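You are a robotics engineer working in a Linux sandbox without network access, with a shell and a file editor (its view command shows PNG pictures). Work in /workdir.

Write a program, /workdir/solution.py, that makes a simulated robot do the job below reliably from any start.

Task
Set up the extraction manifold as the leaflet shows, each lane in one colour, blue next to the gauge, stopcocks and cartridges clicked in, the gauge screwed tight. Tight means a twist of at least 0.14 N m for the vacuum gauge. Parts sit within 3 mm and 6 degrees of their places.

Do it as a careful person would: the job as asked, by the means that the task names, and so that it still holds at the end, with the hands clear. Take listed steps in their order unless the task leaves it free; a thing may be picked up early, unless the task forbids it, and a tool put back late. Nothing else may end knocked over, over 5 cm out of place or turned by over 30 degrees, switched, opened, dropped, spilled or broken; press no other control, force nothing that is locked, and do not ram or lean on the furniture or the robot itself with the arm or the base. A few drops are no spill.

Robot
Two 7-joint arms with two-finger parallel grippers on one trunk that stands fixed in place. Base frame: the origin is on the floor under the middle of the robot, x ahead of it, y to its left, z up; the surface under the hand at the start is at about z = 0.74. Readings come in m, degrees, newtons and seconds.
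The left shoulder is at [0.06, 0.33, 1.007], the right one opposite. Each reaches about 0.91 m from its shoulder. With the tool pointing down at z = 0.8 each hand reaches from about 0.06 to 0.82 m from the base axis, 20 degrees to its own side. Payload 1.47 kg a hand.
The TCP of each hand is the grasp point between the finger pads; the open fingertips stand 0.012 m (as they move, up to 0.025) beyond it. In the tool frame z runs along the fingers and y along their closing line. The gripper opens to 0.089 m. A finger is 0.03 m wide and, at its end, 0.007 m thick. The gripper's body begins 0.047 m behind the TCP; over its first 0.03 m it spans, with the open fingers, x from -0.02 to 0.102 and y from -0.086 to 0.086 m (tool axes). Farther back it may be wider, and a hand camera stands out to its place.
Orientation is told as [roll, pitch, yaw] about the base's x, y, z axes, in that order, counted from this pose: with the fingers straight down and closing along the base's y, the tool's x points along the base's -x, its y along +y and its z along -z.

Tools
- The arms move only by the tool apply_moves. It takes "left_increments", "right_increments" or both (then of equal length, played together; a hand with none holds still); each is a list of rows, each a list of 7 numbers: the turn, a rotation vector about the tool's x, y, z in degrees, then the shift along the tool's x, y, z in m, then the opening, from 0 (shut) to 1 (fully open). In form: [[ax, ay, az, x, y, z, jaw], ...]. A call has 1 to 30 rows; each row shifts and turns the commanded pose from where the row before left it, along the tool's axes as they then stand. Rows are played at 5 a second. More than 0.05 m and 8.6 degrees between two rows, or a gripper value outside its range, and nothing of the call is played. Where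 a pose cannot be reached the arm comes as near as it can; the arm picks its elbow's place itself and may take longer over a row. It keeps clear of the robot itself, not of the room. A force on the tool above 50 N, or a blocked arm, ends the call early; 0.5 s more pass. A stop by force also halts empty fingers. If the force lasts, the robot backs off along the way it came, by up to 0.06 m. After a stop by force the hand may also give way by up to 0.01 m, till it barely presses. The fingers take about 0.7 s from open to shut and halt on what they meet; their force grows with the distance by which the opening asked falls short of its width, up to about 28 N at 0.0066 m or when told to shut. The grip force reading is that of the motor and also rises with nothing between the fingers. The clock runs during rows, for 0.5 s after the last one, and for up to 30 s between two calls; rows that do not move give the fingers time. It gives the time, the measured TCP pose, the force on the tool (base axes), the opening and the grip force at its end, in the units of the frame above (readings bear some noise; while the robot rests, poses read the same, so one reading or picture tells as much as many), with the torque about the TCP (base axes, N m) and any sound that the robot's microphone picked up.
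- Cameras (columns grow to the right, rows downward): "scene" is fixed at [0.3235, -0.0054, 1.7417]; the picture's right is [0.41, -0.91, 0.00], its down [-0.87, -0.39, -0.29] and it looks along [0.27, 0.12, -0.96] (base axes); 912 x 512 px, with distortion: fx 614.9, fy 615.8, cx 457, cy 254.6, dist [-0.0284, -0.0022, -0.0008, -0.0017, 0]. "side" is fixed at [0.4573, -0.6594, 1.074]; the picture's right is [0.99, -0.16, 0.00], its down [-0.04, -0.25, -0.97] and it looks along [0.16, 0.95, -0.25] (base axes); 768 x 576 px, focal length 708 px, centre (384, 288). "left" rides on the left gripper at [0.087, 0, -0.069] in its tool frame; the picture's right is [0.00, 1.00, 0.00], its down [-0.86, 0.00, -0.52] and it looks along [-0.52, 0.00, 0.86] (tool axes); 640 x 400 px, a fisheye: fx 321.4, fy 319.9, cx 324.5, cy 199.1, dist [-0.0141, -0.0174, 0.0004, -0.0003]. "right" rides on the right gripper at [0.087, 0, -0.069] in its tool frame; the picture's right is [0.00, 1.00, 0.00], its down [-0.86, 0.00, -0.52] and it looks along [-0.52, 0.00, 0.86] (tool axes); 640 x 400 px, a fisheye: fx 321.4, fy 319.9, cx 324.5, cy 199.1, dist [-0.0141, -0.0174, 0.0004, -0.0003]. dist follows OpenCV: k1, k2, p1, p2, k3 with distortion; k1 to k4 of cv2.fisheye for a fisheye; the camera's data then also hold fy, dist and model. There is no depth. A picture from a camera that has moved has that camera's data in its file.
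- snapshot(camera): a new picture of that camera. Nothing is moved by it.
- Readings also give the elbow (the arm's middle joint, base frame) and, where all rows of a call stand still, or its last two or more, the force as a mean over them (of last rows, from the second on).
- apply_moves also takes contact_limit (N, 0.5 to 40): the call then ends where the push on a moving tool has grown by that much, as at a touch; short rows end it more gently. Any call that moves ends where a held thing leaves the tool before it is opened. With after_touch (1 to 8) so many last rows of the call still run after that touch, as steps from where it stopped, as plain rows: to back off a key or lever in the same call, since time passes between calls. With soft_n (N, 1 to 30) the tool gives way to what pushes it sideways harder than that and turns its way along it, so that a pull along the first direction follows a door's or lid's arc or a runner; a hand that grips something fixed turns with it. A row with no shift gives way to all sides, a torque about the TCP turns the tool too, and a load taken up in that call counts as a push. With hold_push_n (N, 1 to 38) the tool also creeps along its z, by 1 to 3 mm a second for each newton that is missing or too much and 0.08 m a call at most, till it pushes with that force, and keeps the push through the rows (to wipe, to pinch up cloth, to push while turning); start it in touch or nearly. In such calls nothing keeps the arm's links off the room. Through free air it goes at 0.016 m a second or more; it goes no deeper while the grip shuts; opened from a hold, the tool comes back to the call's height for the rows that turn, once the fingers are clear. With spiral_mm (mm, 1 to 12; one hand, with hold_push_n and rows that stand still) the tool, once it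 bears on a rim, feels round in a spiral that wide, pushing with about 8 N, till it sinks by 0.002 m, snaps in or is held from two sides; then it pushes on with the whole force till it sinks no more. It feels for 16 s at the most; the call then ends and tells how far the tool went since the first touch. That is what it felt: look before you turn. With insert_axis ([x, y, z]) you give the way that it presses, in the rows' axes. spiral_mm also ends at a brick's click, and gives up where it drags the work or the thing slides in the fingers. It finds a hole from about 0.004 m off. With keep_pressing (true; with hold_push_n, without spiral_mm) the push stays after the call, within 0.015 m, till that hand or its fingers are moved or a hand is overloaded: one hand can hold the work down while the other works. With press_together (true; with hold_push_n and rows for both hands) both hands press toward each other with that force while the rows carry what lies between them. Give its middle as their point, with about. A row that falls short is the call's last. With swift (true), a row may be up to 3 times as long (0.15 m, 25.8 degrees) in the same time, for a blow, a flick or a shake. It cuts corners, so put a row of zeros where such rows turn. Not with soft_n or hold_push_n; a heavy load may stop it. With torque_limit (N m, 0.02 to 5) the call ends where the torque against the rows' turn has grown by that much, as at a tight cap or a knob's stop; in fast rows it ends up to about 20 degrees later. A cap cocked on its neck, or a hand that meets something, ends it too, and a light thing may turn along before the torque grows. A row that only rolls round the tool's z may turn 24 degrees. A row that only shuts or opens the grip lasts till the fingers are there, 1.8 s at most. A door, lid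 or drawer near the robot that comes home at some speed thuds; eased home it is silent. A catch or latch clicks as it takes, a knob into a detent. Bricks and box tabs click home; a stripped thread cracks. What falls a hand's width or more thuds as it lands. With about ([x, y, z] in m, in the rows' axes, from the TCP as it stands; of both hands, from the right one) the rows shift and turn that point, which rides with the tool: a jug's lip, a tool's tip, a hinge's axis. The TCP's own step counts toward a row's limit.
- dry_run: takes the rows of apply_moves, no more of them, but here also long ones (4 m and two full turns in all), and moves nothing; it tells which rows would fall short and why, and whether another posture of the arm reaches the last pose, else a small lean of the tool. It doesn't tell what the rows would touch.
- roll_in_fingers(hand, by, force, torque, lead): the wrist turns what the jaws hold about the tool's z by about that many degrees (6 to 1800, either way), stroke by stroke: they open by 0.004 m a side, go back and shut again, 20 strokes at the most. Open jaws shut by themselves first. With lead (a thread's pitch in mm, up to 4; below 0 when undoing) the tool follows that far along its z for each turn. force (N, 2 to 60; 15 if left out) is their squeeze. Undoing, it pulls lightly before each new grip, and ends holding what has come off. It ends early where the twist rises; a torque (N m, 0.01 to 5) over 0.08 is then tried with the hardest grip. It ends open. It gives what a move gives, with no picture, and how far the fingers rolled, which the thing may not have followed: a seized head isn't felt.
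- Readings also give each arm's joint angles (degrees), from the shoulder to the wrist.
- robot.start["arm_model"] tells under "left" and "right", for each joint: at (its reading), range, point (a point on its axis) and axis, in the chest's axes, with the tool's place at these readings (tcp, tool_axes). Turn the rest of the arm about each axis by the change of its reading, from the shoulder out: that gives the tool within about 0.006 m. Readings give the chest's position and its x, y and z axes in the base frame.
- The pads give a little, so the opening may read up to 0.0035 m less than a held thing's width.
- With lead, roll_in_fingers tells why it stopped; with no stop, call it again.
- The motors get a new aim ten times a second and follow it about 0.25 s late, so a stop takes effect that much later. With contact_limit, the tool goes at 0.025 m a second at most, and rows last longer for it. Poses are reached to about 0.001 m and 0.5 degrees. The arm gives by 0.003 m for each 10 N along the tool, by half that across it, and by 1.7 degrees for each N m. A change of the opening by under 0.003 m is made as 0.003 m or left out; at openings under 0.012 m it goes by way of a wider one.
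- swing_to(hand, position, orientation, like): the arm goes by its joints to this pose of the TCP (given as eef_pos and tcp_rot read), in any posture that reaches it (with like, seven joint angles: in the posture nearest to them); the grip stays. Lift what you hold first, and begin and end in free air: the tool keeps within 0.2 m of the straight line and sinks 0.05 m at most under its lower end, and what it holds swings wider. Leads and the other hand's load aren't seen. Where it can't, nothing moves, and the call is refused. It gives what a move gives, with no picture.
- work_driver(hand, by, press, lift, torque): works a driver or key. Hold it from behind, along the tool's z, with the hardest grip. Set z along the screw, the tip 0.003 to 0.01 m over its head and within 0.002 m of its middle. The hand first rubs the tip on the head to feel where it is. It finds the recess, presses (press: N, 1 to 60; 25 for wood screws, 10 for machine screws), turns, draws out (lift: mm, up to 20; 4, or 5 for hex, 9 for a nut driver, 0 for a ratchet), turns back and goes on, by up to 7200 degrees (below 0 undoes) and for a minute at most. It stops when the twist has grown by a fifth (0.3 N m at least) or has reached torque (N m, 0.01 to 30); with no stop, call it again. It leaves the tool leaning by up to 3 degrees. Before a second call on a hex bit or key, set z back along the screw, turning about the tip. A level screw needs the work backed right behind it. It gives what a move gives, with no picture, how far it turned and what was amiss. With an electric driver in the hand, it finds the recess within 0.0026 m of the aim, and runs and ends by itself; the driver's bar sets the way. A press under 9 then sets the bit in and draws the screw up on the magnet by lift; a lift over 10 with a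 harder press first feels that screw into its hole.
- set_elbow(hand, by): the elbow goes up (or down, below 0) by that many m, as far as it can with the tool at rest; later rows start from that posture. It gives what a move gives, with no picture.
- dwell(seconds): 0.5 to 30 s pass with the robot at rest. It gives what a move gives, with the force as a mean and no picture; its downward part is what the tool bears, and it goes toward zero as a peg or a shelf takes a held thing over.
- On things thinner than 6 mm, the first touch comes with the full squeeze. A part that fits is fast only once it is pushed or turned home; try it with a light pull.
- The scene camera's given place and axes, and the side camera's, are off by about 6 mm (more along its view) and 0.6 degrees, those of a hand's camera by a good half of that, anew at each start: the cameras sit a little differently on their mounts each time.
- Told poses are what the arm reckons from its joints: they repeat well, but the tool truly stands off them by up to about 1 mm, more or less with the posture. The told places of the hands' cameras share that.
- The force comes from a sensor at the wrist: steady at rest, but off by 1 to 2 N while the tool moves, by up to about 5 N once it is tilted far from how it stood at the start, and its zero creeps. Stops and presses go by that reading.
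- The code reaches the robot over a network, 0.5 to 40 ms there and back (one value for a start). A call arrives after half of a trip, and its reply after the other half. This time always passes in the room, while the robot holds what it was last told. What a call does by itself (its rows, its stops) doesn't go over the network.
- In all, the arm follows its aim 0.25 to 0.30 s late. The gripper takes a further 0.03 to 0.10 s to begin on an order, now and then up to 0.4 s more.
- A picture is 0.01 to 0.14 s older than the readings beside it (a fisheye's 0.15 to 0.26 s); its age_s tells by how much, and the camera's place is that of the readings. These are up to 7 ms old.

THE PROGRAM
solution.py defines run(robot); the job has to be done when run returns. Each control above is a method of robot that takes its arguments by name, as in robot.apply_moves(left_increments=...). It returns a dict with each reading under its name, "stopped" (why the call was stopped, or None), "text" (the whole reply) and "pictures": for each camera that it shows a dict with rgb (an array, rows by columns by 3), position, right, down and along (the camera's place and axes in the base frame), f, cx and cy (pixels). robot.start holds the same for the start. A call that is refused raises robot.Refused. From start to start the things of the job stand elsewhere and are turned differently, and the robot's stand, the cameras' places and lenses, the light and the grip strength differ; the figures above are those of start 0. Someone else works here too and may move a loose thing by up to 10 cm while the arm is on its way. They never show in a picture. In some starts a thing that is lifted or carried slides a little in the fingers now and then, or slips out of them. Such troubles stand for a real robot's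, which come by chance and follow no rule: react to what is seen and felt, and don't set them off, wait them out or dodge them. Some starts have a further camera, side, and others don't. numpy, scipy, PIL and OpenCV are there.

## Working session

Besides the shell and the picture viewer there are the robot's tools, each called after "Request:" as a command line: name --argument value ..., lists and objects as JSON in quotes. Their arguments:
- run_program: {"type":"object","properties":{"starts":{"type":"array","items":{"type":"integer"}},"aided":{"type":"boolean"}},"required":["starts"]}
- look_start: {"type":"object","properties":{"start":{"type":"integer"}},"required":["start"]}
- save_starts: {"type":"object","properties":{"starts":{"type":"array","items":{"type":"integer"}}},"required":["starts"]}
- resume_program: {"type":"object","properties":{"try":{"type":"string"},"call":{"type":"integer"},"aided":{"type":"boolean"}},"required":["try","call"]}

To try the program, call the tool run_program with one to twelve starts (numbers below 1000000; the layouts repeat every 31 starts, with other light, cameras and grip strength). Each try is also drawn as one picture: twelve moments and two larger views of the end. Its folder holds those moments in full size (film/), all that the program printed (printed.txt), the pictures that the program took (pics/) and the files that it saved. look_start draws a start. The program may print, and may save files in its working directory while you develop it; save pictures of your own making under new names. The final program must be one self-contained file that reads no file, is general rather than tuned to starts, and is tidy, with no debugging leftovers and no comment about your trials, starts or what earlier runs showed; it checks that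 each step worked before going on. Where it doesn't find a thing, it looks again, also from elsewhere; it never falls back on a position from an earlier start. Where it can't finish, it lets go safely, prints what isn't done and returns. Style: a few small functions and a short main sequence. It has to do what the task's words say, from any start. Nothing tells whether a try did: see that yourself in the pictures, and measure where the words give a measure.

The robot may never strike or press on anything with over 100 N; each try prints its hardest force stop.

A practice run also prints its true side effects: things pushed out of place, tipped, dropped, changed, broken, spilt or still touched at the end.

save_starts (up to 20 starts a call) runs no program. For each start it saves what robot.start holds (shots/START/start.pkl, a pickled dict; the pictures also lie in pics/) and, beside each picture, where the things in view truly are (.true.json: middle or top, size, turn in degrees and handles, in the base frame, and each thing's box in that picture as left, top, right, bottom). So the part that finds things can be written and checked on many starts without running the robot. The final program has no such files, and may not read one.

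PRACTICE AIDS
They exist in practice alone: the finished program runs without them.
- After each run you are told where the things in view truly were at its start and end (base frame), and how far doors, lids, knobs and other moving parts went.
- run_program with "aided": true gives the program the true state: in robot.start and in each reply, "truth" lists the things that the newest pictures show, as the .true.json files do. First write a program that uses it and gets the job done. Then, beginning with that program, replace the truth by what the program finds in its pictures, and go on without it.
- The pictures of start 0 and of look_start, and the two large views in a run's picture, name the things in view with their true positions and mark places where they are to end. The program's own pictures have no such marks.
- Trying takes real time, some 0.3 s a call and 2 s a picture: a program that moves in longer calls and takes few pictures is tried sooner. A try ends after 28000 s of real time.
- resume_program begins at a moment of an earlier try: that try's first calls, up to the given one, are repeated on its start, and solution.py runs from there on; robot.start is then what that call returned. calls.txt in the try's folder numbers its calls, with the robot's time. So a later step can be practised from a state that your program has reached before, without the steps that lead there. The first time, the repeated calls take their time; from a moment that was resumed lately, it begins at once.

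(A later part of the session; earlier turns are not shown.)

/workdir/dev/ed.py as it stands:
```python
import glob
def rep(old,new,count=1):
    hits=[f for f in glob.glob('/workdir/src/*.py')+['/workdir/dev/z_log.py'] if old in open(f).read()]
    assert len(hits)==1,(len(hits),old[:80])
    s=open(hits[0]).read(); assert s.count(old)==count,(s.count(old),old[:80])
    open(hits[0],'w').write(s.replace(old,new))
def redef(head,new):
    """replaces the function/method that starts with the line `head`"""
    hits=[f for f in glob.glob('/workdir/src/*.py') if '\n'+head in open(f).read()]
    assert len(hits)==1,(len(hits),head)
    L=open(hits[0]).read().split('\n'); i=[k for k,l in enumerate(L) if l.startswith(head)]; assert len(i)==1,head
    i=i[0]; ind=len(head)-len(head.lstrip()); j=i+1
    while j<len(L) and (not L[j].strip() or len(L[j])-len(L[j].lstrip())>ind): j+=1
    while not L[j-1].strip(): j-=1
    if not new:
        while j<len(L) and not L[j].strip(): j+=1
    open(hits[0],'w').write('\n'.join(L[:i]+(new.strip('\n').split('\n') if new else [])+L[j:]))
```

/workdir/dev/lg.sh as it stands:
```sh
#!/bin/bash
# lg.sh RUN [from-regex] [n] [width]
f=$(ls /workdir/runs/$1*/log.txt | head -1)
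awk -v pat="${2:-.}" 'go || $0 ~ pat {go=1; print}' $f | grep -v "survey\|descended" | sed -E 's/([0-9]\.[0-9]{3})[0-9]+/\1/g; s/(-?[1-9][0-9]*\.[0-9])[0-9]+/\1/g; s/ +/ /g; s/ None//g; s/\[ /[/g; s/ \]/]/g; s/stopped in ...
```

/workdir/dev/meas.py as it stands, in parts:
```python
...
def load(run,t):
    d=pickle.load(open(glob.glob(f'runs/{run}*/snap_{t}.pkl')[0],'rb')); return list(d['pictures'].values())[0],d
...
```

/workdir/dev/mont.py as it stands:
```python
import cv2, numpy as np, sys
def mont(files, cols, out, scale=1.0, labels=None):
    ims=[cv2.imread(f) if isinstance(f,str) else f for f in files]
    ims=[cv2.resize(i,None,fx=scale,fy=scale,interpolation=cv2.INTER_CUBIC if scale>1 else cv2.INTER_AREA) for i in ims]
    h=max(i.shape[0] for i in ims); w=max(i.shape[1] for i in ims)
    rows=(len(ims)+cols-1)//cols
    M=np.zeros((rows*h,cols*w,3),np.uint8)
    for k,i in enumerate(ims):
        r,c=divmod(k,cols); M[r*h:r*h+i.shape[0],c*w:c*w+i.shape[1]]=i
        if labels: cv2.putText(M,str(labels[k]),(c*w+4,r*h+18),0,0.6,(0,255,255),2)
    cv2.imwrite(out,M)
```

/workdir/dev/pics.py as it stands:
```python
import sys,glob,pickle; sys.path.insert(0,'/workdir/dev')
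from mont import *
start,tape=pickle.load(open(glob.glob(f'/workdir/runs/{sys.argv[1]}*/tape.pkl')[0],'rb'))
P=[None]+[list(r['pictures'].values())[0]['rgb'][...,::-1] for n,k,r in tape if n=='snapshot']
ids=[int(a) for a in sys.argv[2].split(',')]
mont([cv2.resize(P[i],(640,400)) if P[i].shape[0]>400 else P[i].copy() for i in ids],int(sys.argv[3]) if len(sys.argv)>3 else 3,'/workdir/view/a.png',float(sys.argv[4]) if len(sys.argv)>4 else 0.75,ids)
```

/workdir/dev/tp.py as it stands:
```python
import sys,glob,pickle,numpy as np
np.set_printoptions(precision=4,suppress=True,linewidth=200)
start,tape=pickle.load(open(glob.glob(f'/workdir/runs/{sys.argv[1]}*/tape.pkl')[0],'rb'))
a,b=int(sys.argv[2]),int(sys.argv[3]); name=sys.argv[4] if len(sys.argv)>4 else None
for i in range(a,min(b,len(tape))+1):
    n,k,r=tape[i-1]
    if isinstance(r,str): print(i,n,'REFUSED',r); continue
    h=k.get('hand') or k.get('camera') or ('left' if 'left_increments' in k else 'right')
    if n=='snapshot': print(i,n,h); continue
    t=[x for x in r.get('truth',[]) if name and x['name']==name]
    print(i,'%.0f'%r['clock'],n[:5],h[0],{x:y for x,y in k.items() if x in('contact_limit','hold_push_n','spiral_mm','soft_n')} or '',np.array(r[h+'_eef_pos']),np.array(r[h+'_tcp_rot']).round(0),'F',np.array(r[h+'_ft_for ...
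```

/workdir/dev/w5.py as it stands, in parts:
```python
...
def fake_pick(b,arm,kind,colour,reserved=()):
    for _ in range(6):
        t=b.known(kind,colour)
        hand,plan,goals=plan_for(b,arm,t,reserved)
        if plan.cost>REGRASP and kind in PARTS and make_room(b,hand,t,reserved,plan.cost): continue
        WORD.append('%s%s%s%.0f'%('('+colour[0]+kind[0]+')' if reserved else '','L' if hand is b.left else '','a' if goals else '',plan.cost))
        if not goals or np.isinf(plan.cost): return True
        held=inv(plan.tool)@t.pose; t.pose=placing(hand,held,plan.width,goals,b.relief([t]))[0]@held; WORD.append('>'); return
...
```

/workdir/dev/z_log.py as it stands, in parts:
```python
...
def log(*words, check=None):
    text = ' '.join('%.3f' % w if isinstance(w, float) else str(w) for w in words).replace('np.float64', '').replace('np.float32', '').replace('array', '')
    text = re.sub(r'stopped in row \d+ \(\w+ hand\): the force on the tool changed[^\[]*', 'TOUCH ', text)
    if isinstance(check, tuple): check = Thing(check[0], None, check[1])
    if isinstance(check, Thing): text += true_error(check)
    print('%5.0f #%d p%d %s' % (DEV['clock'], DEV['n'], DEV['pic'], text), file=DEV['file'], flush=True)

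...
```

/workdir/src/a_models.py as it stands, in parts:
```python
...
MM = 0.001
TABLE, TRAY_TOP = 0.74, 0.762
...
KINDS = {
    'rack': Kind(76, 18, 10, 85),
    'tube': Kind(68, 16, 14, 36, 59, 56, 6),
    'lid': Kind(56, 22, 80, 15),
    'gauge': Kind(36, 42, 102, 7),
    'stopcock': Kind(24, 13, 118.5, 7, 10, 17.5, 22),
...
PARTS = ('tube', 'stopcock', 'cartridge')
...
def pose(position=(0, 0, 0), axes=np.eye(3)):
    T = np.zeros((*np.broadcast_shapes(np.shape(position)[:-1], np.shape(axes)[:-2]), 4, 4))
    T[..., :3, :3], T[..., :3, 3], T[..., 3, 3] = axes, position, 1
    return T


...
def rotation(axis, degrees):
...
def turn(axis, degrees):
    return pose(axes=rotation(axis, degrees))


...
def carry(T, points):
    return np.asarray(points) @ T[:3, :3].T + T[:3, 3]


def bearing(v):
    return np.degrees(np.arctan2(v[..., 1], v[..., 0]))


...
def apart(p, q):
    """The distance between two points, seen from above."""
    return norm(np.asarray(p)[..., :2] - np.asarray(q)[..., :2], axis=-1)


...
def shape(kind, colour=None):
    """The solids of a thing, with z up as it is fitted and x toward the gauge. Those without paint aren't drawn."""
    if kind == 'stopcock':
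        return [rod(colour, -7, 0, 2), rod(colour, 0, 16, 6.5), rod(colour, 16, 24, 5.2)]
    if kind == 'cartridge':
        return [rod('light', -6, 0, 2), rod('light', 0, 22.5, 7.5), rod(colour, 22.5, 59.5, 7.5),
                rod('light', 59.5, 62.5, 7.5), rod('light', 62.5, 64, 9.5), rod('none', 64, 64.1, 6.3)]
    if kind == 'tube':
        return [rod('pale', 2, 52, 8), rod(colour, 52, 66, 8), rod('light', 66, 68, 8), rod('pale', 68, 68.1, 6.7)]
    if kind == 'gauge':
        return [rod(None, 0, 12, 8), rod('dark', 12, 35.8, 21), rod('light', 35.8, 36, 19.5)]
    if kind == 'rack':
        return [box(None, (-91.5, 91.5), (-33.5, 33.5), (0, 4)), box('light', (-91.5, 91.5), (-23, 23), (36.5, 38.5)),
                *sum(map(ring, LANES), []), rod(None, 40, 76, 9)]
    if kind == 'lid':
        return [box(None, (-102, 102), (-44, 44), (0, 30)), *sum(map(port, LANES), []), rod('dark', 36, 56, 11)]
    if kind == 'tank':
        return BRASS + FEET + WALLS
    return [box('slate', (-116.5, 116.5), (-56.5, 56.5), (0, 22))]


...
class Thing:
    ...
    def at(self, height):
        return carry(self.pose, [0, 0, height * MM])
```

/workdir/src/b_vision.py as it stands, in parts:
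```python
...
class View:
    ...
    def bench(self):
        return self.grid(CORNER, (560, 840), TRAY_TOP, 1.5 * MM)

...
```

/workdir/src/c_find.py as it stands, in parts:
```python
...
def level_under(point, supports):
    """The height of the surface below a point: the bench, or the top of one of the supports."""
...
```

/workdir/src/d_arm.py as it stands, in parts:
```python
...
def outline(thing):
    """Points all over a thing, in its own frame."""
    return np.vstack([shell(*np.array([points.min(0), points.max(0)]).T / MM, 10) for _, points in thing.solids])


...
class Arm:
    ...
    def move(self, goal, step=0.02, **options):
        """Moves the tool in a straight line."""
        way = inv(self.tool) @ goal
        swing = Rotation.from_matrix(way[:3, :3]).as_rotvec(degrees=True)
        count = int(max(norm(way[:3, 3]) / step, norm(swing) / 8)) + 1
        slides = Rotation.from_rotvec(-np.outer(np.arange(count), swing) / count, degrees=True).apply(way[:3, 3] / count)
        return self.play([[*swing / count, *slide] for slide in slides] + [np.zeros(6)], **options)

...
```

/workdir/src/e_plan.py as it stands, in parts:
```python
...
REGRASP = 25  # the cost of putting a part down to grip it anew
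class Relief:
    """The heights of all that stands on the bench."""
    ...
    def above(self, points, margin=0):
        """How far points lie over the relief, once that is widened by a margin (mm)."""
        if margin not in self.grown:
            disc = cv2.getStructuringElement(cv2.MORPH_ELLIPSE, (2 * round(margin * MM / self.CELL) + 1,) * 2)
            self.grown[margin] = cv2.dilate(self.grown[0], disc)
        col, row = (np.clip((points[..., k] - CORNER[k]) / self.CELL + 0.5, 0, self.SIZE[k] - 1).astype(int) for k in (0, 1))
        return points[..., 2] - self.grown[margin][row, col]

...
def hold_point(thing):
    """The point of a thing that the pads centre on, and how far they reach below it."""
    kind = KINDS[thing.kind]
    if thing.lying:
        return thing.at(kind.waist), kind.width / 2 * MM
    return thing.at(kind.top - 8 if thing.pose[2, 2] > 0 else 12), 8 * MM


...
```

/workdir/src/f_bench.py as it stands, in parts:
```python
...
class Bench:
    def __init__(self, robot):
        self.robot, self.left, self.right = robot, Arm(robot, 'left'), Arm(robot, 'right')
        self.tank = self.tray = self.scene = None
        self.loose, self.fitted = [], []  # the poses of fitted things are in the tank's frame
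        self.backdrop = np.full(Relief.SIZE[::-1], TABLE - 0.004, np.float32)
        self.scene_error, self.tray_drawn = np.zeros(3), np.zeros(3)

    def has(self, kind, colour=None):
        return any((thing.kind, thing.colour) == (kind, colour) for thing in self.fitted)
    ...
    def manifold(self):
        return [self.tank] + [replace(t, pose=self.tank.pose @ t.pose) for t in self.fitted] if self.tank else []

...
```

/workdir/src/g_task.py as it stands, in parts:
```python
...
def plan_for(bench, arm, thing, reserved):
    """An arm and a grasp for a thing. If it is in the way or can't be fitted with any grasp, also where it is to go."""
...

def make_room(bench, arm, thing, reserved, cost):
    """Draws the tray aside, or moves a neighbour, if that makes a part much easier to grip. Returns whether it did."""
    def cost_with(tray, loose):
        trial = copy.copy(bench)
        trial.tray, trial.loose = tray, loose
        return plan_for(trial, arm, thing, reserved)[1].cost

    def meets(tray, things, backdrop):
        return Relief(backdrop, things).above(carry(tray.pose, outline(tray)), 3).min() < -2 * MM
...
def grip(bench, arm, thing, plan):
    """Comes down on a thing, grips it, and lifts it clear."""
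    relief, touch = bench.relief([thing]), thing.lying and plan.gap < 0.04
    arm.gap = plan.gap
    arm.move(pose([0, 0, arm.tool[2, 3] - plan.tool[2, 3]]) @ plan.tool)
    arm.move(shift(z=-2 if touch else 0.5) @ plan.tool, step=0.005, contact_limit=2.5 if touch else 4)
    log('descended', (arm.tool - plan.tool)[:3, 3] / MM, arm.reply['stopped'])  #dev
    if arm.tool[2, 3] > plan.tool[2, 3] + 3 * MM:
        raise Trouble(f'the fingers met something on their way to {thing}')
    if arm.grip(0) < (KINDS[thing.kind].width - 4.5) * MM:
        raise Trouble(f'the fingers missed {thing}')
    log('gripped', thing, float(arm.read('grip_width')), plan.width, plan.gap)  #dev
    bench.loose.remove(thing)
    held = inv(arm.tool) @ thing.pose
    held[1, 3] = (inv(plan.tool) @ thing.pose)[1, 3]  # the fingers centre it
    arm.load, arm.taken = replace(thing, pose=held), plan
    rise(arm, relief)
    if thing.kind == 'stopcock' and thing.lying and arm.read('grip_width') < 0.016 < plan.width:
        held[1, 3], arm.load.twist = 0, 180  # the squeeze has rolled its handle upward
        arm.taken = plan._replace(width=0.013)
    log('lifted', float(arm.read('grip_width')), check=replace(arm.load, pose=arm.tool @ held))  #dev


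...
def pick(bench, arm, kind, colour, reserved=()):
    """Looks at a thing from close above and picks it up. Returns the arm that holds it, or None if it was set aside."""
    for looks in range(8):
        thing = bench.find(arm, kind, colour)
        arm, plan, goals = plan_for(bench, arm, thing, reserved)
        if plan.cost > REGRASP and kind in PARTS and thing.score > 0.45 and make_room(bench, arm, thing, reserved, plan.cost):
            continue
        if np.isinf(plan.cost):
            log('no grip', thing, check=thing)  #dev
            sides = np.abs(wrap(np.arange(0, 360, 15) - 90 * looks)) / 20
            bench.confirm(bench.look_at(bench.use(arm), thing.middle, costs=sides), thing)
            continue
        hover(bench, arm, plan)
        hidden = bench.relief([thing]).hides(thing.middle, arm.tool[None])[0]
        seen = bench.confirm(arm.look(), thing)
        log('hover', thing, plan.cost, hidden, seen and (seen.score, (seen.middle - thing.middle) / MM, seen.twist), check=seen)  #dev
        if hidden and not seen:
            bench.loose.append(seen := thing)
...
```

Request:
run_program --starts '[34,38,40,41]' --aided true

```text
start 34: the program ran to its end; ended at 957 s after 553 calls; force stops 0; side effects: none; picture: runs/022_start34/film.png
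truly, at the start (base frame, m): manifold tank middle [0.739, 0.178, 0.795], turned -108.0 degrees; tube rack middle [0.498, 0.168, 0.778], turned -41.0 degrees; manifold lid middle [0.841, 0.392, 0.768], turned 0.0 degrees; red collection tube middle [0.708, -0.167, 0.78], turned 93.0 degrees; yellow collection tube middle [0.616, -0.172, 0.78], turned 93.0 degrees; green collection tube middle [0.754, -0.165, 0.78], turned 93.0 degrees; blue collection tube middle [0.662, -0.17, 0.78], turned 93.0 degrees; red stopcock middle [0.655, -0.09, 0.77], turned -87.0 degrees; red cartridge middle [0.66, -0.13, 0.781], turned 93.0 degrees; yellow stopcock middle [0.767, -0.049, 0.745], turned 51.0 degrees; yellow cartridge middle [0.706, -0.128, 0.781], turned 93.0 degrees; green stopcock middle [0.706, -0.054, 0.745], turned 107.0 degrees; green cartridge middle [0.614, -0.132, 0.781], turned 93.0 degrees; blue stopcock middle [0.63, 0.004, 0.745], turned -50.0 degrees; blue cartridge middle [0.791, -0.099, 0.748], turned 77.0 degrees; vacuum gauge middle [0.565, -0.134, 0.78], turned -87.0 degrees
truly, at the end (base frame, m): manifold tank middle [0.471, -0.031, 0.795], turned -108.0 degrees; tube rack middle [0.48, -0.008, 0.788], turned -108.0 degrees; manifold lid middle [0.479, -0.009, 0.848], turned -108.0 degrees; red collection tube middle [0.502, 0.062, 0.788], turned 58.0 degrees; yellow collection tube middle [0.49, 0.026, 0.788], turned 61.0 degrees; green collection tube middle [0.469, -0.04, 0.788], turned 165.0 degrees; blue collection tube middle [0.457, -0.078, 0.788], turned 75.0 degrees; red stopcock middle [0.497, 0.061, 0.867], turned -107.0 degrees; red cartridge middle [0.502, 0.061, 0.91], turned 78.0 degrees; yellow stopcock middle [0.486, 0.025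, 0.867], turned -105.0 degrees; yellow cartridge middle [0.49, 0.024, 0.91], turned 75.0 degrees; green stopcock middle [0.464, -0.041, 0.867], turned -109.0 degrees; green cartridge middle [0.468, -0.042, 0.91], turned 34.0 degrees; blue stopcock middle [0.453, -0.078, 0.867], turned -105.0 degrees; blue cartridge middle [0.456, -0.079, 0.91], turned -29.0 degrees; vacuum gauge middle [0.436, -0.138, 0.858], turned -128.0 degrees
Trouble: the rack has slid in the fingers.
The manifold is set up.

start 38: the program ran to its end; ended at 955 s after 548 calls; force stops 0; side effects: none; picture: runs/022_start38/film.png
truly, at the start (base frame, m): manifold tank middle [0.543, 0.121, 0.795], turned 14.0 degrees; tube rack middle [0.422, -0.028, 0.778], turned 4.0 degrees; manifold lid middle [0.634, 0.295, 0.768], turned 6.0 degrees; red collection tube middle [0.688, -0.185, 0.78], turned 90.0 degrees; yellow collection tube middle [0.596, -0.185, 0.78], turned 90.0 degrees; green collection tube middle [0.734, -0.185, 0.78], turned 90.0 degrees; blue collection tube middle [0.642, -0.185, 0.78], turned 90.0 degrees; red stopcock middle [0.657, -0.066, 0.745], turned 10.0 degrees; red cartridge middle [0.642, -0.145, 0.781], turned 90.0 degrees; yellow stopcock middle [0.769, -0.091, 0.746], turned 167.0 degrees; yellow cartridge middle [0.611, -0.246, 0.748], turned -34.0 degrees; green stopcock middle [0.76, -0.062, 0.745], turned -128.0 degrees; green cartridge middle [0.596, -0.145, 0.781], turned 90.0 degrees; blue stopcock middle [0.592, -0.051, 0.745], turned -59.0 degrees; blue cartridge middle [0.737, -0.246, 0.748], turned 38.0 degrees; vacuum gauge middle [0.546, -0.145, 0.78], turned -90.0 degrees
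truly, at the end (base frame, m): manifold tank middle [0.383, -0.045, 0.795], turned 13.0 degrees; tube rack middle [0.362, -0.052, 0.788], turned 13.0 degrees; manifold lid middle [0.36, -0.051, 0.848], turned 13.0 degrees; red collection tube middle [0.291, -0.069, 0.788], turned -121.0 degrees; yellow collection tube middle [0.328, -0.06, 0.788], turned 162.0 degrees; green collection tube middle [0.396, -0.044, 0.788], turned -136.0 degrees; blue collection tube middle [0.433, -0.035, 0.788], turned 13.0 degrees; red stopcock middle [0.289, -0.071, 0.867], turned 11.0 degrees; red cartridge middle [0.289, -0.067, 0.91], turned 48.0 degrees; yellow stopcock middle [0.327, -0.063, 0.867], turned 12.0 degrees; yellow cartridge middle [0.326, -0.059, 0.91], turned -72.0 degrees; green stopcock middle [0.395, -0.047, 0.867], turned 13.0 degrees; green cartridge middle [0.394, -0.043, 0.91], turned 161.0 degrees; blue stopcock middle [0.432, -0.038, 0.867], turned 13.0 degrees; blue cartridge middle [0.431, -0.035, 0.91], turned 152.0 degrees; vacuum gauge middle [0.493, -0.02, 0.858], turned 6.0 degrees
Trouble: the right arm refused a move: it found no way there; nothing moved.
Trouble: the right arm refused a move: it found no way there; nothing moved.
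The manifold is set up.

start 40: the program ran to its end; ended at 928 s after 531 calls; force stops 0; side effects: none; picture: runs/022_start40/film.png
truly, at the start (base frame, m): manifold tank middle [0.723, 0.246, 0.795], turned -97.0 degrees; tube rack middle [0.477, 0.224, 0.778], turned -148.0 degrees; manifold lid middle [0.548, 0.456, 0.768], turned -100.0 degrees; red collection tube middle [0.688, -0.035, 0.78], turned 90.0 degrees; yellow collection tube middle [0.596, -0.035, 0.78], turned 90.0 degrees; green collection tube middle [0.734, -0.035, 0.78], turned 90.0 degrees; blue collection tube middle [0.642, -0.035, 0.78], turned 90.0 degrees; red stopcock middle [0.695, -0.124, 0.751], turned -112.0 degrees; red cartridge middle [0.665, -0.126, 0.748], turned -120.0 degrees; yellow stopcock middle [0.775, 0.062, 0.745], turned 27.0 degrees; yellow cartridge middle [0.688, 0.005, 0.781], turned 90.0 degrees; green stopcock middle [0.684, 0.045, 0.77], turned -90.0 degrees; green cartridge middle [0.575, -0.103, 0.748], turned 106.0 degrees; blue stopcock middle [0.592, 0.045, 0.77], turned -90.0 degrees; blue cartridge middle [0.872, -0.101, 0.748], turned 152.0 degrees; vacuum gauge middle [0.546, 0.005, 0.78], turned -90.0 degrees
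truly, at the end (base frame, m): manifold tank middle [0.433, -0.018, 0.795], turned -96.0 degrees; tube rack middle [0.436, 0.005, 0.788], turned -96.0 degrees; manifold lid middle [0.436, 0.004, 0.848], turned -96.0 degrees; red collection tube middle [0.444, 0.078, 0.788], turned 101.0 degrees; yellow collection tube middle [0.439, 0.04, 0.788], turned 8.0 degrees; green collection tube middle [0.432, -0.03, 0.788], turned 144.0 degrees; blue collection tube middle [0.429, -0.068, 0.788], turned 100.0 degrees; red stopcock middle [0.44, 0.077, 0.867], turned -96.0 degrees; red cartridge middle [0.443, 0.077, 0.91], turned -169.0 degrees; yellow stopcock middle [0.436, 0.039, 0.867], turned -95.0 degrees; yellow cartridge middle [0.44, 0.039, 0.91], turned 58.0 degrees; green stopcock middle [0.429, -0.031, 0.867], turned -93.0 degrees; green cartridge middle [0.432, -0.031, 0.91], turned 155.0 degrees; blue stopcock middle [0.424, -0.069, 0.866], turned -94.0 degrees; blue cartridge middle [0.428, -0.069, 0.91], turned -17.0 degrees; vacuum gauge middle [0.422, -0.131, 0.858], turned -119.0 degrees
Trouble: the fingers missed the rack.
The manifold is set up.

start 41: the program ran to its end; ended at 1410 s after 751 calls; force stops 0; side effects: none; picture: runs/022_start41/film.png
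truly, at the start (base frame, m): manifold tank middle [0.713, 0.027, 0.795], turned -90.0 degrees; tube rack middle [0.496, 0.001, 0.778], turned -113.0 degrees; manifold lid middle [0.669, 0.307, 0.768], turned 65.0 degrees; red collection tube middle [0.738, -0.235, 0.78], turned 90.0 degrees; yellow collection tube middle [0.646, -0.235, 0.78], turned 90.0 degrees; green collection tube middle [0.784, -0.235, 0.78], turned 90.0 degrees; blue collection tube middle [0.692, -0.235, 0.78], turned 90.0 degrees; red stopcock middle [0.688, -0.155, 0.77], turned -90.0 degrees; red cartridge middle [0.598, -0.318, 0.775], turned -40.0 degrees; yellow stopcock middle [0.825, -0.128, 0.745], turned 10.0 degrees; yellow cartridge middle [0.636, -0.309, 0.748], turned 90.0 degrees; green stopcock middle [0.72, -0.121, 0.745], turned 97.0 degrees; green cartridge middle [0.646, -0.195, 0.781], turned 90.0 degrees; blue stopcock middle [0.631, -0.101, 0.745], turned 124.0 degrees; blue cartridge middle [0.779, -0.279, 0.748], turned -172.0 degrees; vacuum gauge middle [0.596, -0.195, 0.78], turned -90.0 degrees
truly, at the end (base frame, m): manifold tank middle [0.41, -0.003, 0.795], turned -90.0 degrees; tube rack middle [0.409, 0.022, 0.788], turned -90.0 degrees; manifold lid middle [0.409, 0.02, 0.848], turned -90.0 degrees; red collection tube middle [0.409, 0.094, 0.788], turned 90.0 degrees; yellow collection tube middle [0.409, 0.057, 0.788], turned 77.0 degrees; green collection tube middle [0.409, -0.013, 0.788], turned -165.0 degrees; blue collection tube middle [0.409, -0.052, 0.788], turned 29.0 degrees; red stopcock middle [0.404, 0.093, 0.867], turned -88.0 degrees; red cartridge middle [0.603, -0.284, 0.758], turned -25.0 degrees; yellow stopcock middle [0.405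, 0.055, 0.867], turned -88.0 degrees; yellow cartridge middle [0.409, 0.055, 0.91], turned -42.0 degrees; green stopcock middle [0.405, -0.015, 0.867], turned -88.0 degrees; green cartridge middle [0.409, -0.014, 0.91], turned 96.0 degrees; blue stopcock middle [0.405, -0.053, 0.867], turned -87.0 degrees; blue cartridge middle [0.409, -0.053, 0.91], turned -38.0 degrees; vacuum gauge middle [0.41, -0.116, 0.858], turned -145.0 degrees
Trouble: the red cartridge could not be picked up.
Trouble: the fingers met something on their way to the red cartridge.
Trouble: the fingers met something on their way to the red cartridge.
Trouble: the fingers met something on their way to the red cartridge.
Trouble: the fingers met something on their way to the red cartridge.
Trouble: the fingers met something on their way to the red cartridge.
Stopped: gave up on the red cartridge. Not fitted: the red cartridge
```

```bash
cd /workdir && dev/lg.sh 022_start41 "===== the red cartridge" 22 170; echo; for r in 34 38 40; do grep -B7 "TROUBLE" runs/022_start$r/log.txt | grep -v survey | sed -E 's/([0-9]\.[0-9]{3})[0-9]+/\1/g; s/ +/ /g' | cut -c1-150; done; python3 - <<'E'
import pickle
s,t=pickle.load(open('/workdir/runs/022_start41/tape.pkl','rb')); last=None
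for i,(n,k,r) in enumerate(t):
    if isinstance(r,str): continue
    for x in r.get('truth',[]):
        if x['name']=='red cartridge' and (x['centre'],x['tilt'])!=last: last=(x['centre'],x['tilt']); print(i+1,n,last,end='; ')
E
```

```text
 905 #517 p78 ===== red cartridge
 905 #517 p78 no grip red cartridge [err [2.4 -9.5 0.]]
 926 #531 p83 make room red cartridge inf inf 15 [err [-16.1 -16.1 0.]]
 926 #531 p83 no grip red cartridge [err [-16.1 -16.1 0.]]
 960 #534 p84 no grip red cartridge [err [2.9 -9.8 0.]]
 979 #548 p89 make room red cartridge inf inf 15 [err [-16.3 -16.8 0.]]
 979 #548 p89 no grip red cartridge [err [-16.3 -16.8 0.]]
 1013 #551 p90 no grip red cartridge [err [2.5 15.3 0.]]
 1033 #565 p95 make room red cartridge inf inf 15 [err [-16.6 -16.3 0.]]
 1033 #565 p95 no grip red cartridge [err [-16.6 -16.3 0.]]
 1066 #568 p96 no grip red cartridge [err [3. -9.7 0.]]
 1086 #582 p101 make room red cartridge inf inf 15 [err [-16.1 -16.3 0.]]
 1086 #582 p101 no grip red cartridge [err [-16.1 -16.3 0.]]
 1119 #585 p102 TROUBLE red cartridge could not be picked up
 1133 #593 p104 inspect red cartridge 0.106 0.019 0.720 0.065 [10.4 -0.433 0.] [err [-182.5 412.5 136.5]]
 1135 #596 p105 inspect red stopcock 1.0 0.010 0.784 0.006 [1.5 -1.2 0.] [err [2.6 0.7 0.] yaw 89.0]
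 1149 #608 p109 make room red cartridge inf inf 15 [err [-16.1 -16.1 0.]]
 1149 #608 p109 no grip red cartridge [err [-16.1 -16.1 0.]]
 1181 #611 p110 no grip red cartridge [err [-9.6 2.2 0.]]
 1189 #614 p111 no grip red cartridge [err [1.7 -13.5 0.]]
 1208 #628 p116 make room red cartridge inf inf 15 [err [-16.2 -16.6 0.]]
 1208 #628 p116 no grip red cartridge [err [-16.2 -16.6 0.]]

 44 #25 p7 measure rack 5 5 5 [ 2.887 4.717 -0.256] [err [ 0.8 -1.3 -0.3] yaw -0.6]
 44 #25 p7 in hand 4 [ 0.401 -0.729 0.849] 0.152
 48 #29 p7 lower [ 0.059 0.409 87.852] TOUCH [-0.1 -0.7 -0.8] [err [-1.5 0.8 0.9] yaw 0.5 tilt 2]
 50 #30 p7 lower [ 0.459 0.609 84.652] TOUCH [-0.8 -0.2 0.5] [err [-4.8 1.2 0.7] yaw 0.5 tilt 7]
 50 #30 p7 lower [ 0.459 0.609 84.652] TOUCH [-0.8 -0.2 0.5] [err [-4.8 1.2 0.7] yaw 0.5 tilt 7]
 53 #34 p8 measure rack 5 5 5 [-0.29 -0.668 -0.512] [err [ 0.4 -0.8 -0.5] yaw -0.1]
 53 #34 p8 in hand 4 [0.264 3.621 0.441] -0.319
 53 #34 p8 TROUBLE the rack has slid in the fingers
 515 #264 p39 make room the yellow stopcock 34.523 34.523 None 12 [err [-0.3 -0.6 -0.1]]
 522 #267 p40 hover the yellow stopcock 34.523 False ((0.863), ([ 0.67 , -0.464, 0. ]), 80) [err [ 0.3 -1.2 -0.1]]
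 522 #267 p40 plan right 34.375 aside 0.037 [-0.6 -0.7 -0.3] [ 0.2 0.3 -0.9]
 527 #269 p40 descended [ 0.671 -0.016 -0.958] TOUCH 
 529 #270 p40 gripped the yellow stopcock 0.020 0.025 0.037
 530 #271 p40 lifted 0.020 [err [2.1 3.5 0.3]]
 530 #272 p40 REFUSED swing_to it found no way there; nothing moved
 530 #272 p40 TROUBLE the right arm refused a move: it found no way there; nothing moved
 533 #275 p40 REFUSED swing_to it found no way there; nothing moved
 533 #275 p40 TROUBLE the right arm refused a move: it found no way there; nothing moved
 20 #12 p4 calibrate left 12 12 [0.358 3.296 4.619] [-0.031 -0.018 -0.022] [err [ 0.1 0.4 -0. ] yaw -0.3]
 20 #12 p4 calibrate left 12 12 [0.493 3.428 4.688] [ 0.01 -0.052 -0.046] [err [ 0.1 0.5 -0. ] yaw -0.3]
 24 #14 p5 ===== the rack
 33 #17 p6 hover the rack 1.020 False (1.0, ([ 0.138, -0.47 , 0. ]), None) [err [0.3 0. 0. ] yaw -0.4]
 33 #17 p6 plan left 0.446 direct 0.030 [ 0.5 -0.9 -0. ] [-0. 0. -1.]
 37 #19 p6 descended [-0.271 -0.107 0.829] None
 38 #20 p6 TROUBLE the fingers missed the rack
1 swing_to ([0.598, -0.318, 0.775], 0); 632 swing_to ([0.603, -0.284, 0.758], 65); 
```

```bash
cd /workdir && python3 dev/pics.py 022_start41 79,80,83,84,90,110 3 0.8; python3 dev/tp.py 022_start40 15 24 "tube rack" | cut -c1-200;  python3 dev/tp.py 022_start38 268 280 | cut -c1-120; python3 dev/tp.py 022_start34 25 30 "tube rack" | cut -c1-200; grep -n "tank" runs/022_start34/log.txt | head -3
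```

```text
15 30 swing l  [0.4768 0.2255 0.8753] [  0.   0. 122.] F [ 0.3 -0.1 -0.5] w 0.0887 0.1   ([0.477, 0.224, 0.778], -148.0, 0)
16 33 apply l  [0.4773 0.2246 0.8752] [  0.   0. 122.] F [ 0.1 -0.4 -0.3] w 0.0295 0.0   ([0.477, 0.224, 0.778], -148.0, 0)
17 snapshot left
18 34 apply l  [0.4774 0.2237 0.8752] [  0.   0. 122.] F [ 0.2 -0.5 -0.4] w 0.0295 0.1   ([0.477, 0.224, 0.778], -148.0, 0)
19 37 apply l {'contact_limit': 4} [0.477  0.2239 0.8263] [  0.   0. 122.] F [ 0.2 -0.2 -0.4] w 0.0295 0.1   ([0.529, 0.215, 0.778], -148.0, 0)
20 38 apply l  [0.477  0.2239 0.8263] [  0.   0. 122.] F [ 0.2 -0.2 -0.4] w 0.0 22.9   ([0.529, 0.215, 0.778], -148.0, 0)
21 40 apply l  [0.477  0.2239 0.8263] [  0.   0. 122.] F [ 0.1 -0.3 -0.4] w 0.02 0.0   ([0.529, 0.215, 0.778], -148.0, 0)
22 41 apply l  [0.4769 0.2237 0.8614] [  0.   0. 122.] F [ 0.4  0.1 -0.6] w 0.02 0.1   ([0.529, 0.215, 0.778], -148.0, 0)
23 43 swing l  [0.3294 0.6608 1.0001] [   0.    0. -180.] F [ 0.1 -0.3 -0.3] w 0.02 0.2   ([0.529, 0.215, 0.778], -148.0, 0)
24 44 apply r  [ 0.3297 -0.6598  1.0204] [  0.   0. 180.] F [-0.2  0.4  0. ] w 0.0887 0.1   ([0.529, 0.215, 0.778], -148.0, 0)
268 524 apply r  [ 0.7747 -0.0874  0.8187] [  0. -20.  47.] F [-0.6 -0.5 -0.4] w 0.0376 0.0  
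269 527 apply r {'contact_limit': 2.5} [ 0.775  -0.0872  0.7682] [  0. -20.  48.] F [-0.1 -0.3  0.8] w 0.0376 0.0 stoppe
270 529 apply r  [ 0.7751 -0.0872  0.7691] [  0. -20.  48.] F [ 0.2 -0.5  1.5] w 0.0203 28.1  
271 530 apply r  [ 0.7744 -0.0881  0.8095] [  0. -20.  48.] F [-0.2 -0.4 -0.1] w 0.0203 28.2  
272 swing_to REFUSED it found no way there; nothing moved
273 532 apply l  [0.331  0.6595 1.0202] [  -0.    0. -180.] F [-0.1  0.2  0.1] w 0.0304 0.1  
274 533 apply r  [ 0.7747 -0.0877  0.83  ] [  0. -20.  48.] F [-0.3 -0.5 -0.2] w 0.0203 27.9  
275 swing_to REFUSED it found no way there; nothing moved
276 534 apply l  [0.3305 0.6596 1.0404] [  -0.    0. -180.] F [ 0.1 -0.4  0.4] w 0.0304 0.1  
277 535 apply r  [ 0.7749 -0.0876  0.8499] [  0. -20.  48.] F [-0.2 -0.6 -0.2] w 0.0203 27.9  
278 536 swing r  [ 0.717  -0.0158  0.8551] [ -1. -23.  59.] F [-0.2 -0.7  0.1] w 0.0203 28.0  
279 537 swing r  [0.6246 0.0331 0.7852] [  0. -20.  70.] F [-0.7 -0.5 -0.1] w 0.0203 28.0  
280 539 apply r {'contact_limit': 3} [0.6266 0.0337 0.7689] [  0. -20.  70.] F [-0.4 -0.2  0.4] w 0.0203 27.9 stopped in
25 snapshot left
26 45 swing l  [0.7445 0.1999 0.9415] [ -0.  10. 161.] F [-0.1 -0.5 -1.4] w 0.0179 28.0   ([0.749, 0.199, 0.892], -109.0, 0)
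27 46 apply l  [0.7443 0.1998 0.9418] [ -0.  10. 161.] F [-0.2 -0.5 -1.3] w 0.0179 27.8   ([0.749, 0.199, 0.893], -109.0, 0)
28 47 apply l {'contact_limit': 4} [0.744  0.2012 0.928 ] [ -0.  10. 161.] F [-0.2  0.  -1.3] w 0.0179 28.0   ([0.748, 0.2, 0.879], -109.0, 0)
29 48 apply l {'contact_limit': 4} [0.7444 0.2009 0.9245] [ -0.  10. 161.] F [-0.1 -0.7 -0.8] w 0.0179 27.5 stopped in row   ([0.749, 0.199, 0.875], -109.0, 2)
30 50 apply l {'contact_limit': 9} [0.7448 0.2011 0.9213] [ -0.  10. 161.] F [-0.8 -0.2  0.5] w 0.0179 27.4 stopped in row   ([0.753, 0.199, 0.872], -109.0, 7)
2:    6 #3 p1 survey the rack@[0.493 0.169 0.77 ] the lid@[0.834 0.392 0.77 ] the gauge@[ 0.562 -0.128  0.792] the blue cartridge@[ 0.781 -0.104  0.749] the blue stopcock@[0.623 0.01  0.746] the green stopcock@[ 0.704 -0.053  0.746] the yellow stopcock@[ 0.761 -0.049  0.746] the yellow cartridge@[ 0.702 -0.122  0.793] the red stopcock@[ 0.655 -0.084  0.772] the red cartridge@[ 0.656 -0.124  0.793] tank 0.67 tray 0.72 [err [-6.1  3.7  0. ] yaw 0.5]
5:   24 #14 p5 survey the rack@[0.493 0.169 0.77 ] the lid@[0.834 0.392 0.77 ] the gauge@[ 0.562 -0.128  0.792] the blue cartridge@[ 0.781 -0.104  0.749] the blue stopcock@[0.623 0.01  0.746] the green stopcock@[ 0.703 -0.053  0.746] the yellow stopcock@[ 0.76  -0.048  0.746] the yellow cartridge@[ 0.702 -0.122  0.793] the red stopcock@[ 0.654 -0.084  0.772] the red cartridge@[ 0.656 -0.124  0.793] tank 0.67 tray 0.72 [err [-6.1  3.8  0. ] yaw 0.5]
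21:   68 #44 p9 survey the rack@[0.498 0.168 0.77 ] the lid@[0.838 0.391 0.77 ] the gauge@[ 0.565 -0.129  0.792] the blue cartridge@[ 0.785 -0.105  0.749] the blue stopcock@[0.627 0.009 0.746] the green stopcock@[ 0.707 -0.054  0.746] the yellow stopcock@[ 0.764 -0.049  0.746] the yellow cartridge@[ 0.705 -0.123  0.793] the red stopcock@[ 0.658 -0.085  0.772] the red cartridge@[ 0.66  -0.125  0.793] tank 0.67 tray 0.71 [err [-2.5  2.7  0. ] yaw 0.5]
```

View /workdir/view/a.png

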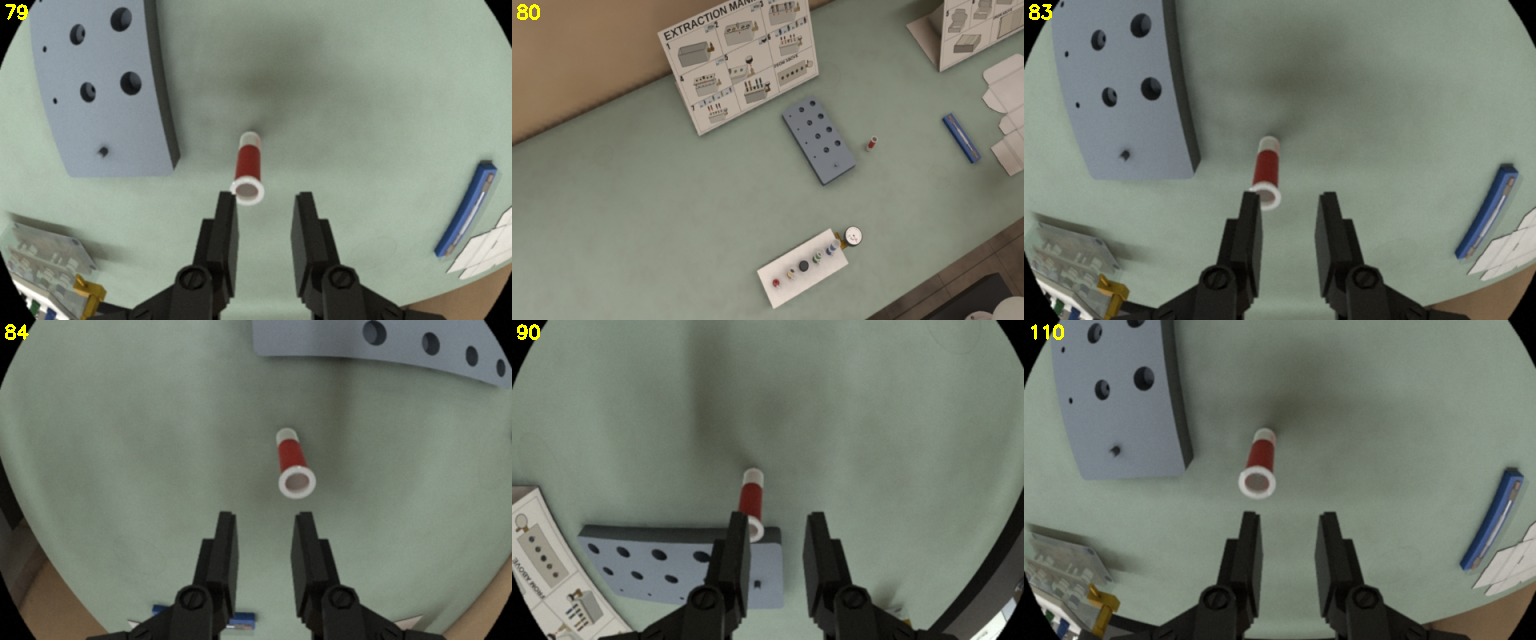

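```bash
cd /workdir && grep -A200 "#628" runs/022_start41/log.txt | grep "hover\|plan\|descended\|make room" | sed -E 's/([0-9]\.[0-9]{3})[0-9]+/\1/g; s/ +/ /g' | cut -c1-150 | head -14; python3 dev/tp.py 022_start41 629 634 "red cartridge" | cut -c1-160; grep -h "hover" runs/022_start41/log.txt | tail -3 | cut -c1-20;  python3 dev/pics.py 022_start41 122,128,134 3 0.8
```

```text
 1208 #628 p116 make room the red cartridge inf inf None 15 [err [-16.2 -16.6 0. ]]
 1245 #634 p118 hover the red cartridge 1.793 False ((0.430), ([ 5.212, 43.199, 0. ]), None) [err [ 1. 17.6 -9.5] tilt 65]
 1245 #634 p118 plan right 32.260 aside 0.045 [ 0.1 -1. -0.2] [-0. 0.2 -1. ]
 1250 #636 p118 descended [ 0.393 -0.227 14.721] TOUCH 
 1284 #662 p126 hover the red cartridge 2.585 False ((0.458), ([ 9.218, 17.246, 0. ]), None) [err [ 0.6 15.4 -9.5] tilt 65]
 1284 #662 p126 plan right 29.676 aside 0.031 [-0.1 -1. -0. ] [ 0. 0. -1.]
 1289 #664 p126 descended [-0.221 -0.375 20.298] TOUCH 
 1324 #690 p134 hover the red cartridge 2.605 False ((0.441), ([ 8.761, 16.916, 0. ]), None) [err [ 0.5 15.3 -9.5] tilt 65]
 1324 #690 p134 plan right 29.655 aside 0.031 [-0.1 -1. -0. ] [ 0. 0. -1.]
 1328 #692 p134 descended [-0.049 -0.161 20.298] TOUCH 
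 1361 #718 p142 hover the red cartridge 2.598 False ((0.446), ([ 8.727, 17.236, 0. ]), None) [err [ 0.5 15.4 -9.5] tilt 65]
 1361 #718 p142 plan right 29.658 aside 0.031 [-0.1 -1. -0. ] [ 0. 0. -1.]
 1365 #720 p142 descended [ 0.3 0.263 20.398] TOUCH 
 1400 #746 p150 hover the red cartridge 2.610 False ((0.465), ([ 8.954, 17.266, 0. ]), None) [err [ 0.6 15.5 -9.5] tilt 65]
629 1240 swing r  [ 0.5818 -0.335   0.8559] [-0. -0. 90.] F [ 0.5  0.2 -0.4] w 0.026 0.1   ([0.598, -0.318, 0.775], -40.0, 0)
630 1241 apply r  [ 0.5819 -0.3349  0.8557] [-0. -0. 90.] F [ 0.4  0.1 -0.3] w 0.026 0.0   ([0.598, -0.318, 0.775], -40.0, 0)
631 snapshot right
632 1243 swing r  [ 0.5994 -0.2895  0.8162] [-0. -0. 91.] F [ 0.5  0.1 -0.2] w 0.026 0.1   ([0.603, -0.284, 0.758], -24.0, 65)
633 1245 apply r  [ 0.5997 -0.2885  0.8163] [-0. -0. 91.] F [ 0.3  0.  -0.1] w 0.0308 0.1   ([0.603, -0.284, 0.758], -24.0, 65)
634 snapshot right
 1324 #690 p134 hove
 1361 #718 p142 hove
 1400 #746 p150 hove
```

View /workdir/view/a.png

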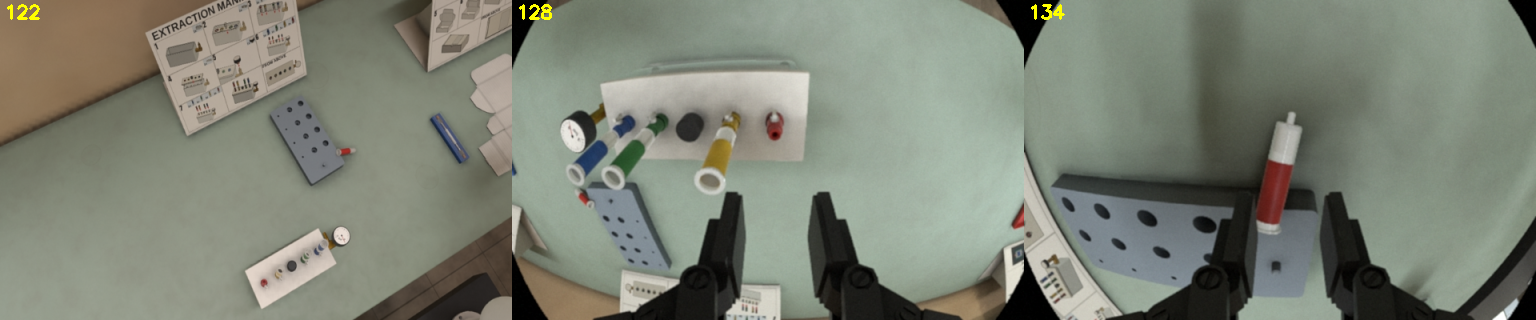

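```bash
cd /workdir/dev && python3 - <<'E'
from ed import *
rep('''    if kind == 'cartridge':
        ways.append((pose([0, 0, floor + KINDS[kind].top * MM]) @ turn('x', 180), 0.9 * odds))
''','''    if kind == 'cartridge' and floor == TABLE:
        ways.append((pose([0, 0, floor + 6 * MM]), 0.9 * odds))  # on its nozzle
''')
rep("thing.at(kind.top - 8 if thing.pose[2, 2] > 0 else 12), 8 * MM","thing.at(kind.top - 8), 8 * MM")
redef('def make_room(','''
def make_room(bench, arm, thing, reserved):
    """Draws the tray aside, or moves a neighbour, if that makes a part much easier to grip. Returns whether it did."""
    def meets(one, things, margin=3, backdrop=0 * bench.backdrop):
        return Relief(backdrop, things).above(carry(one.pose, outline(one)) * [1, 1, 0] + [0, 0, TABLE], margin).min() < -5 * MM

    def cost_with(tray, others):
        trial = copy.copy(bench)
        trial.tray, trial.loose = tray, others
        may_lean = bench.fumbled == str(thing) and thing.lying and meets(thing, [tray, *others], 9)
        return plan_for(trial, arm, thing, reserved)[1].cost + 2 * REGRASP * may_lean

    others = [t for t in bench.loose if t is not thing]
    options = [(cost_with(bench.tray, others), None)]
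    stowed = [t for t in others if level_under(t.middle, [bench.tray]) > TABLE]
    beside = [t for t in others if t not in stowed]
    fixed = [thing, *bench.manifold(), *(t for t in beside if t.kind not in PARTS)]
    for angle, length in itertools.product(range(0, 360, 45), (0.02, 0.036)):
        way = length * rotation('z', angle + bearing(bench.tray.pose[:3, 0]))[:, 0]
        tray, *riding = [replace(t, pose=pose(way) @ t.pose) for t in (bench.tray, *stowed)]
        if norm(bench.tray_drawn + way) < 0.038 and not meets(tray, fixed, 3, bench.backdrop):
            extra = 8 + 100 * length + sum((2 if t.lying else 20) * meets(tray, [t]) for t in beside)
            options.append((cost_with(tray, riding + beside) + extra, functools.partial(draw_tray, bench, arm, way)))
    for other in others:
        if other.kind in PARTS and apart(other.middle, thing.middle) < 0.1 and not reserved:
            extra = REGRASP + plan_for(bench, arm, other, [thing])[1].cost
            options.append((cost_with(bench.tray, [t for t in others if t is not other]) + extra,
                            functools.partial(pick, bench, arm, other.kind, other.colour, [thing])))
    least, remedy = min(options, key=lambda option: option[0])
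    log('make room', thing, options[0][0], least, remedy and remedy.args[2:4], len(options), check=thing)  #dev
    bench.fumbled = None
    if remedy:
        remedy()
    return bool(remedy)
''')
rep('''        if plan.cost > REGRASP and kind in PARTS and thing.score > 0.45 and make_room(bench, arm, thing, reserved, plan.cost):
            continue
        if np.isinf(plan.cost):
            log('no grip', thing, check=thing)  #dev
''','''        awkward = kind in PARTS and (plan.cost > REGRASP or bench.fumbled == str(thing))
        if awkward and looks and make_room(bench, arm, thing, reserved):
            continue
        if np.isinf(plan.cost) or awkward and not looks:
            log('awkward', thing, plan.cost, check=thing)  #dev
''')
rep('''    arm.gap = plan.gap
    arm.move(pose([0, 0, arm.tool''','''    arm.gap, bench.fumbled = plan.gap, str(thing)
    arm.move(pose([0, 0, arm.tool''')
rep('''    bench.loose.remove(thing)
    held = inv''','''    bench.loose.remove(thing)
    bench.fumbled = None
    held = inv''')
rep("        self.scene_error, self.tray_drawn = np.zeros(3), np.zeros(3)\n","        self.scene_error, self.tray_drawn = np.zeros(3), np.zeros(3)\n        self.fumbled = None  # the name of the thing that the last grip did not get\n")
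E
cat rt.py; sed -i "s/make_room(b,hand,t,reserved,plan.cost)/make_room(b,hand,t,reserved)/" w5.py; python3 w5.py 3 4 16 21
```

```text
"""regression test of part recognition on taped hand pictures"""
from replay import *
import collections
def cases(pat,most=3):
    C=collections.Counter()
    for d in sorted(glob.glob(f'/workdir/runs/{pat}*')):
        run=os.path.basename(d); last=sorted(glob.glob(d+'/state_*.pkl'),key=lambda f:int(f.split('_')[-1][:-4]))
        if not last or not os.path.exists(d+'/tape.pkl'): continue
        st=pickle.load(open(last[-1],'rb')); t=Tape(run); prev=None
        for i,(name,k,r) in enumerate(t.tape):
            if isinstance(r,str): continue
            if name!='snapshot': prev=r; continue
            cam=k['camera']
            if cam=='scene' or prev is None: continue
            a=Arm(t,cam); a.reply=prev; camera=a.tool@st['mounts'][cam=='right']; v=None
            for x in r.get('truth',[]):
                w=x['name'].split(); p=np.array(x['centre'])
                if w[0] in LANES and (p[2]<0.756 or abs(p[2]-{'tube':0.78,'stopcock':0.7705,'cartridge':0.781}[w[-1]])<0.002) and C[run,x['name']]<most:
                    v=v or View(r['pictures'][cam],camera); px=v.pixels(p)
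                    if 0.12<norm(p-v.eye)<0.3 and 130<px[0]<510 and 40<px[1]<215 and apart(p,a.tool[:3,3])<0.12:
                        C[run,x['name']]+=1; yield run,i+1+t.base,View(r['pictures'][cam],camera),x,Thing('tray',None,st['tray'])
if __name__=='__main__':
    n=0; ims=[]; labs=[]; t0=time.time()
    for run,call,v,x,tray in cases(sys.argv[1],int(sys.argv[2])):
        w=x['name'].split(); p=np.array(x['centre']); n+=1
        parts=[t for t in find_parts(v,lambda q:apart(v.onto(q,p[2]),p)<0.035 and v.layer(w[0])[tuple(np.int32(v.pixels(q))[::-1].clip(0,399))]>=0,[tray],0.7*MM) if t.colour==w[0]]
        good=[t for t in parts if t.kind==w[-1] and norm(t.at(MID[t.kind])-p)<0.007]
        if not good or len(parts)>1:
            print(run,call,x['name'],x['centre'],x['tilt'],'BAD' if not good else 'more',[(t.kind,t.lying,round(float(t.score),2),((t.at(MID[t.kind])-p)/MM).round()) for t in parts],flush=True)
            ims.append(crop(v,p,parts,half=50,scale=2)); labs.append(str(call))
    print(n,len(ims),'%.1f s each'%((time.time()-t0)/n)); mont(ims[:36],9,'/workdir/view/a.png',1,labs[:36])
3 0 4 2 1 3 | L8 0 | T36@-132>5 a32>L9 3 5 | 4 0 0 0  22s
4 0 3 2 1 3 | L0 0 | 1 a35>5 7 T20@90>(yc)a2>3 | 2 1 1 1  22s
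16 0 3 2 1 3 | L1 0 | 1 T20@131>a38>5 5 5 | 2 0 1 1  15s
21 0 3 2 1 3 | L1 0 | T20@-90>6 a33>4 4 4 | 2 1 1 1  21s
```

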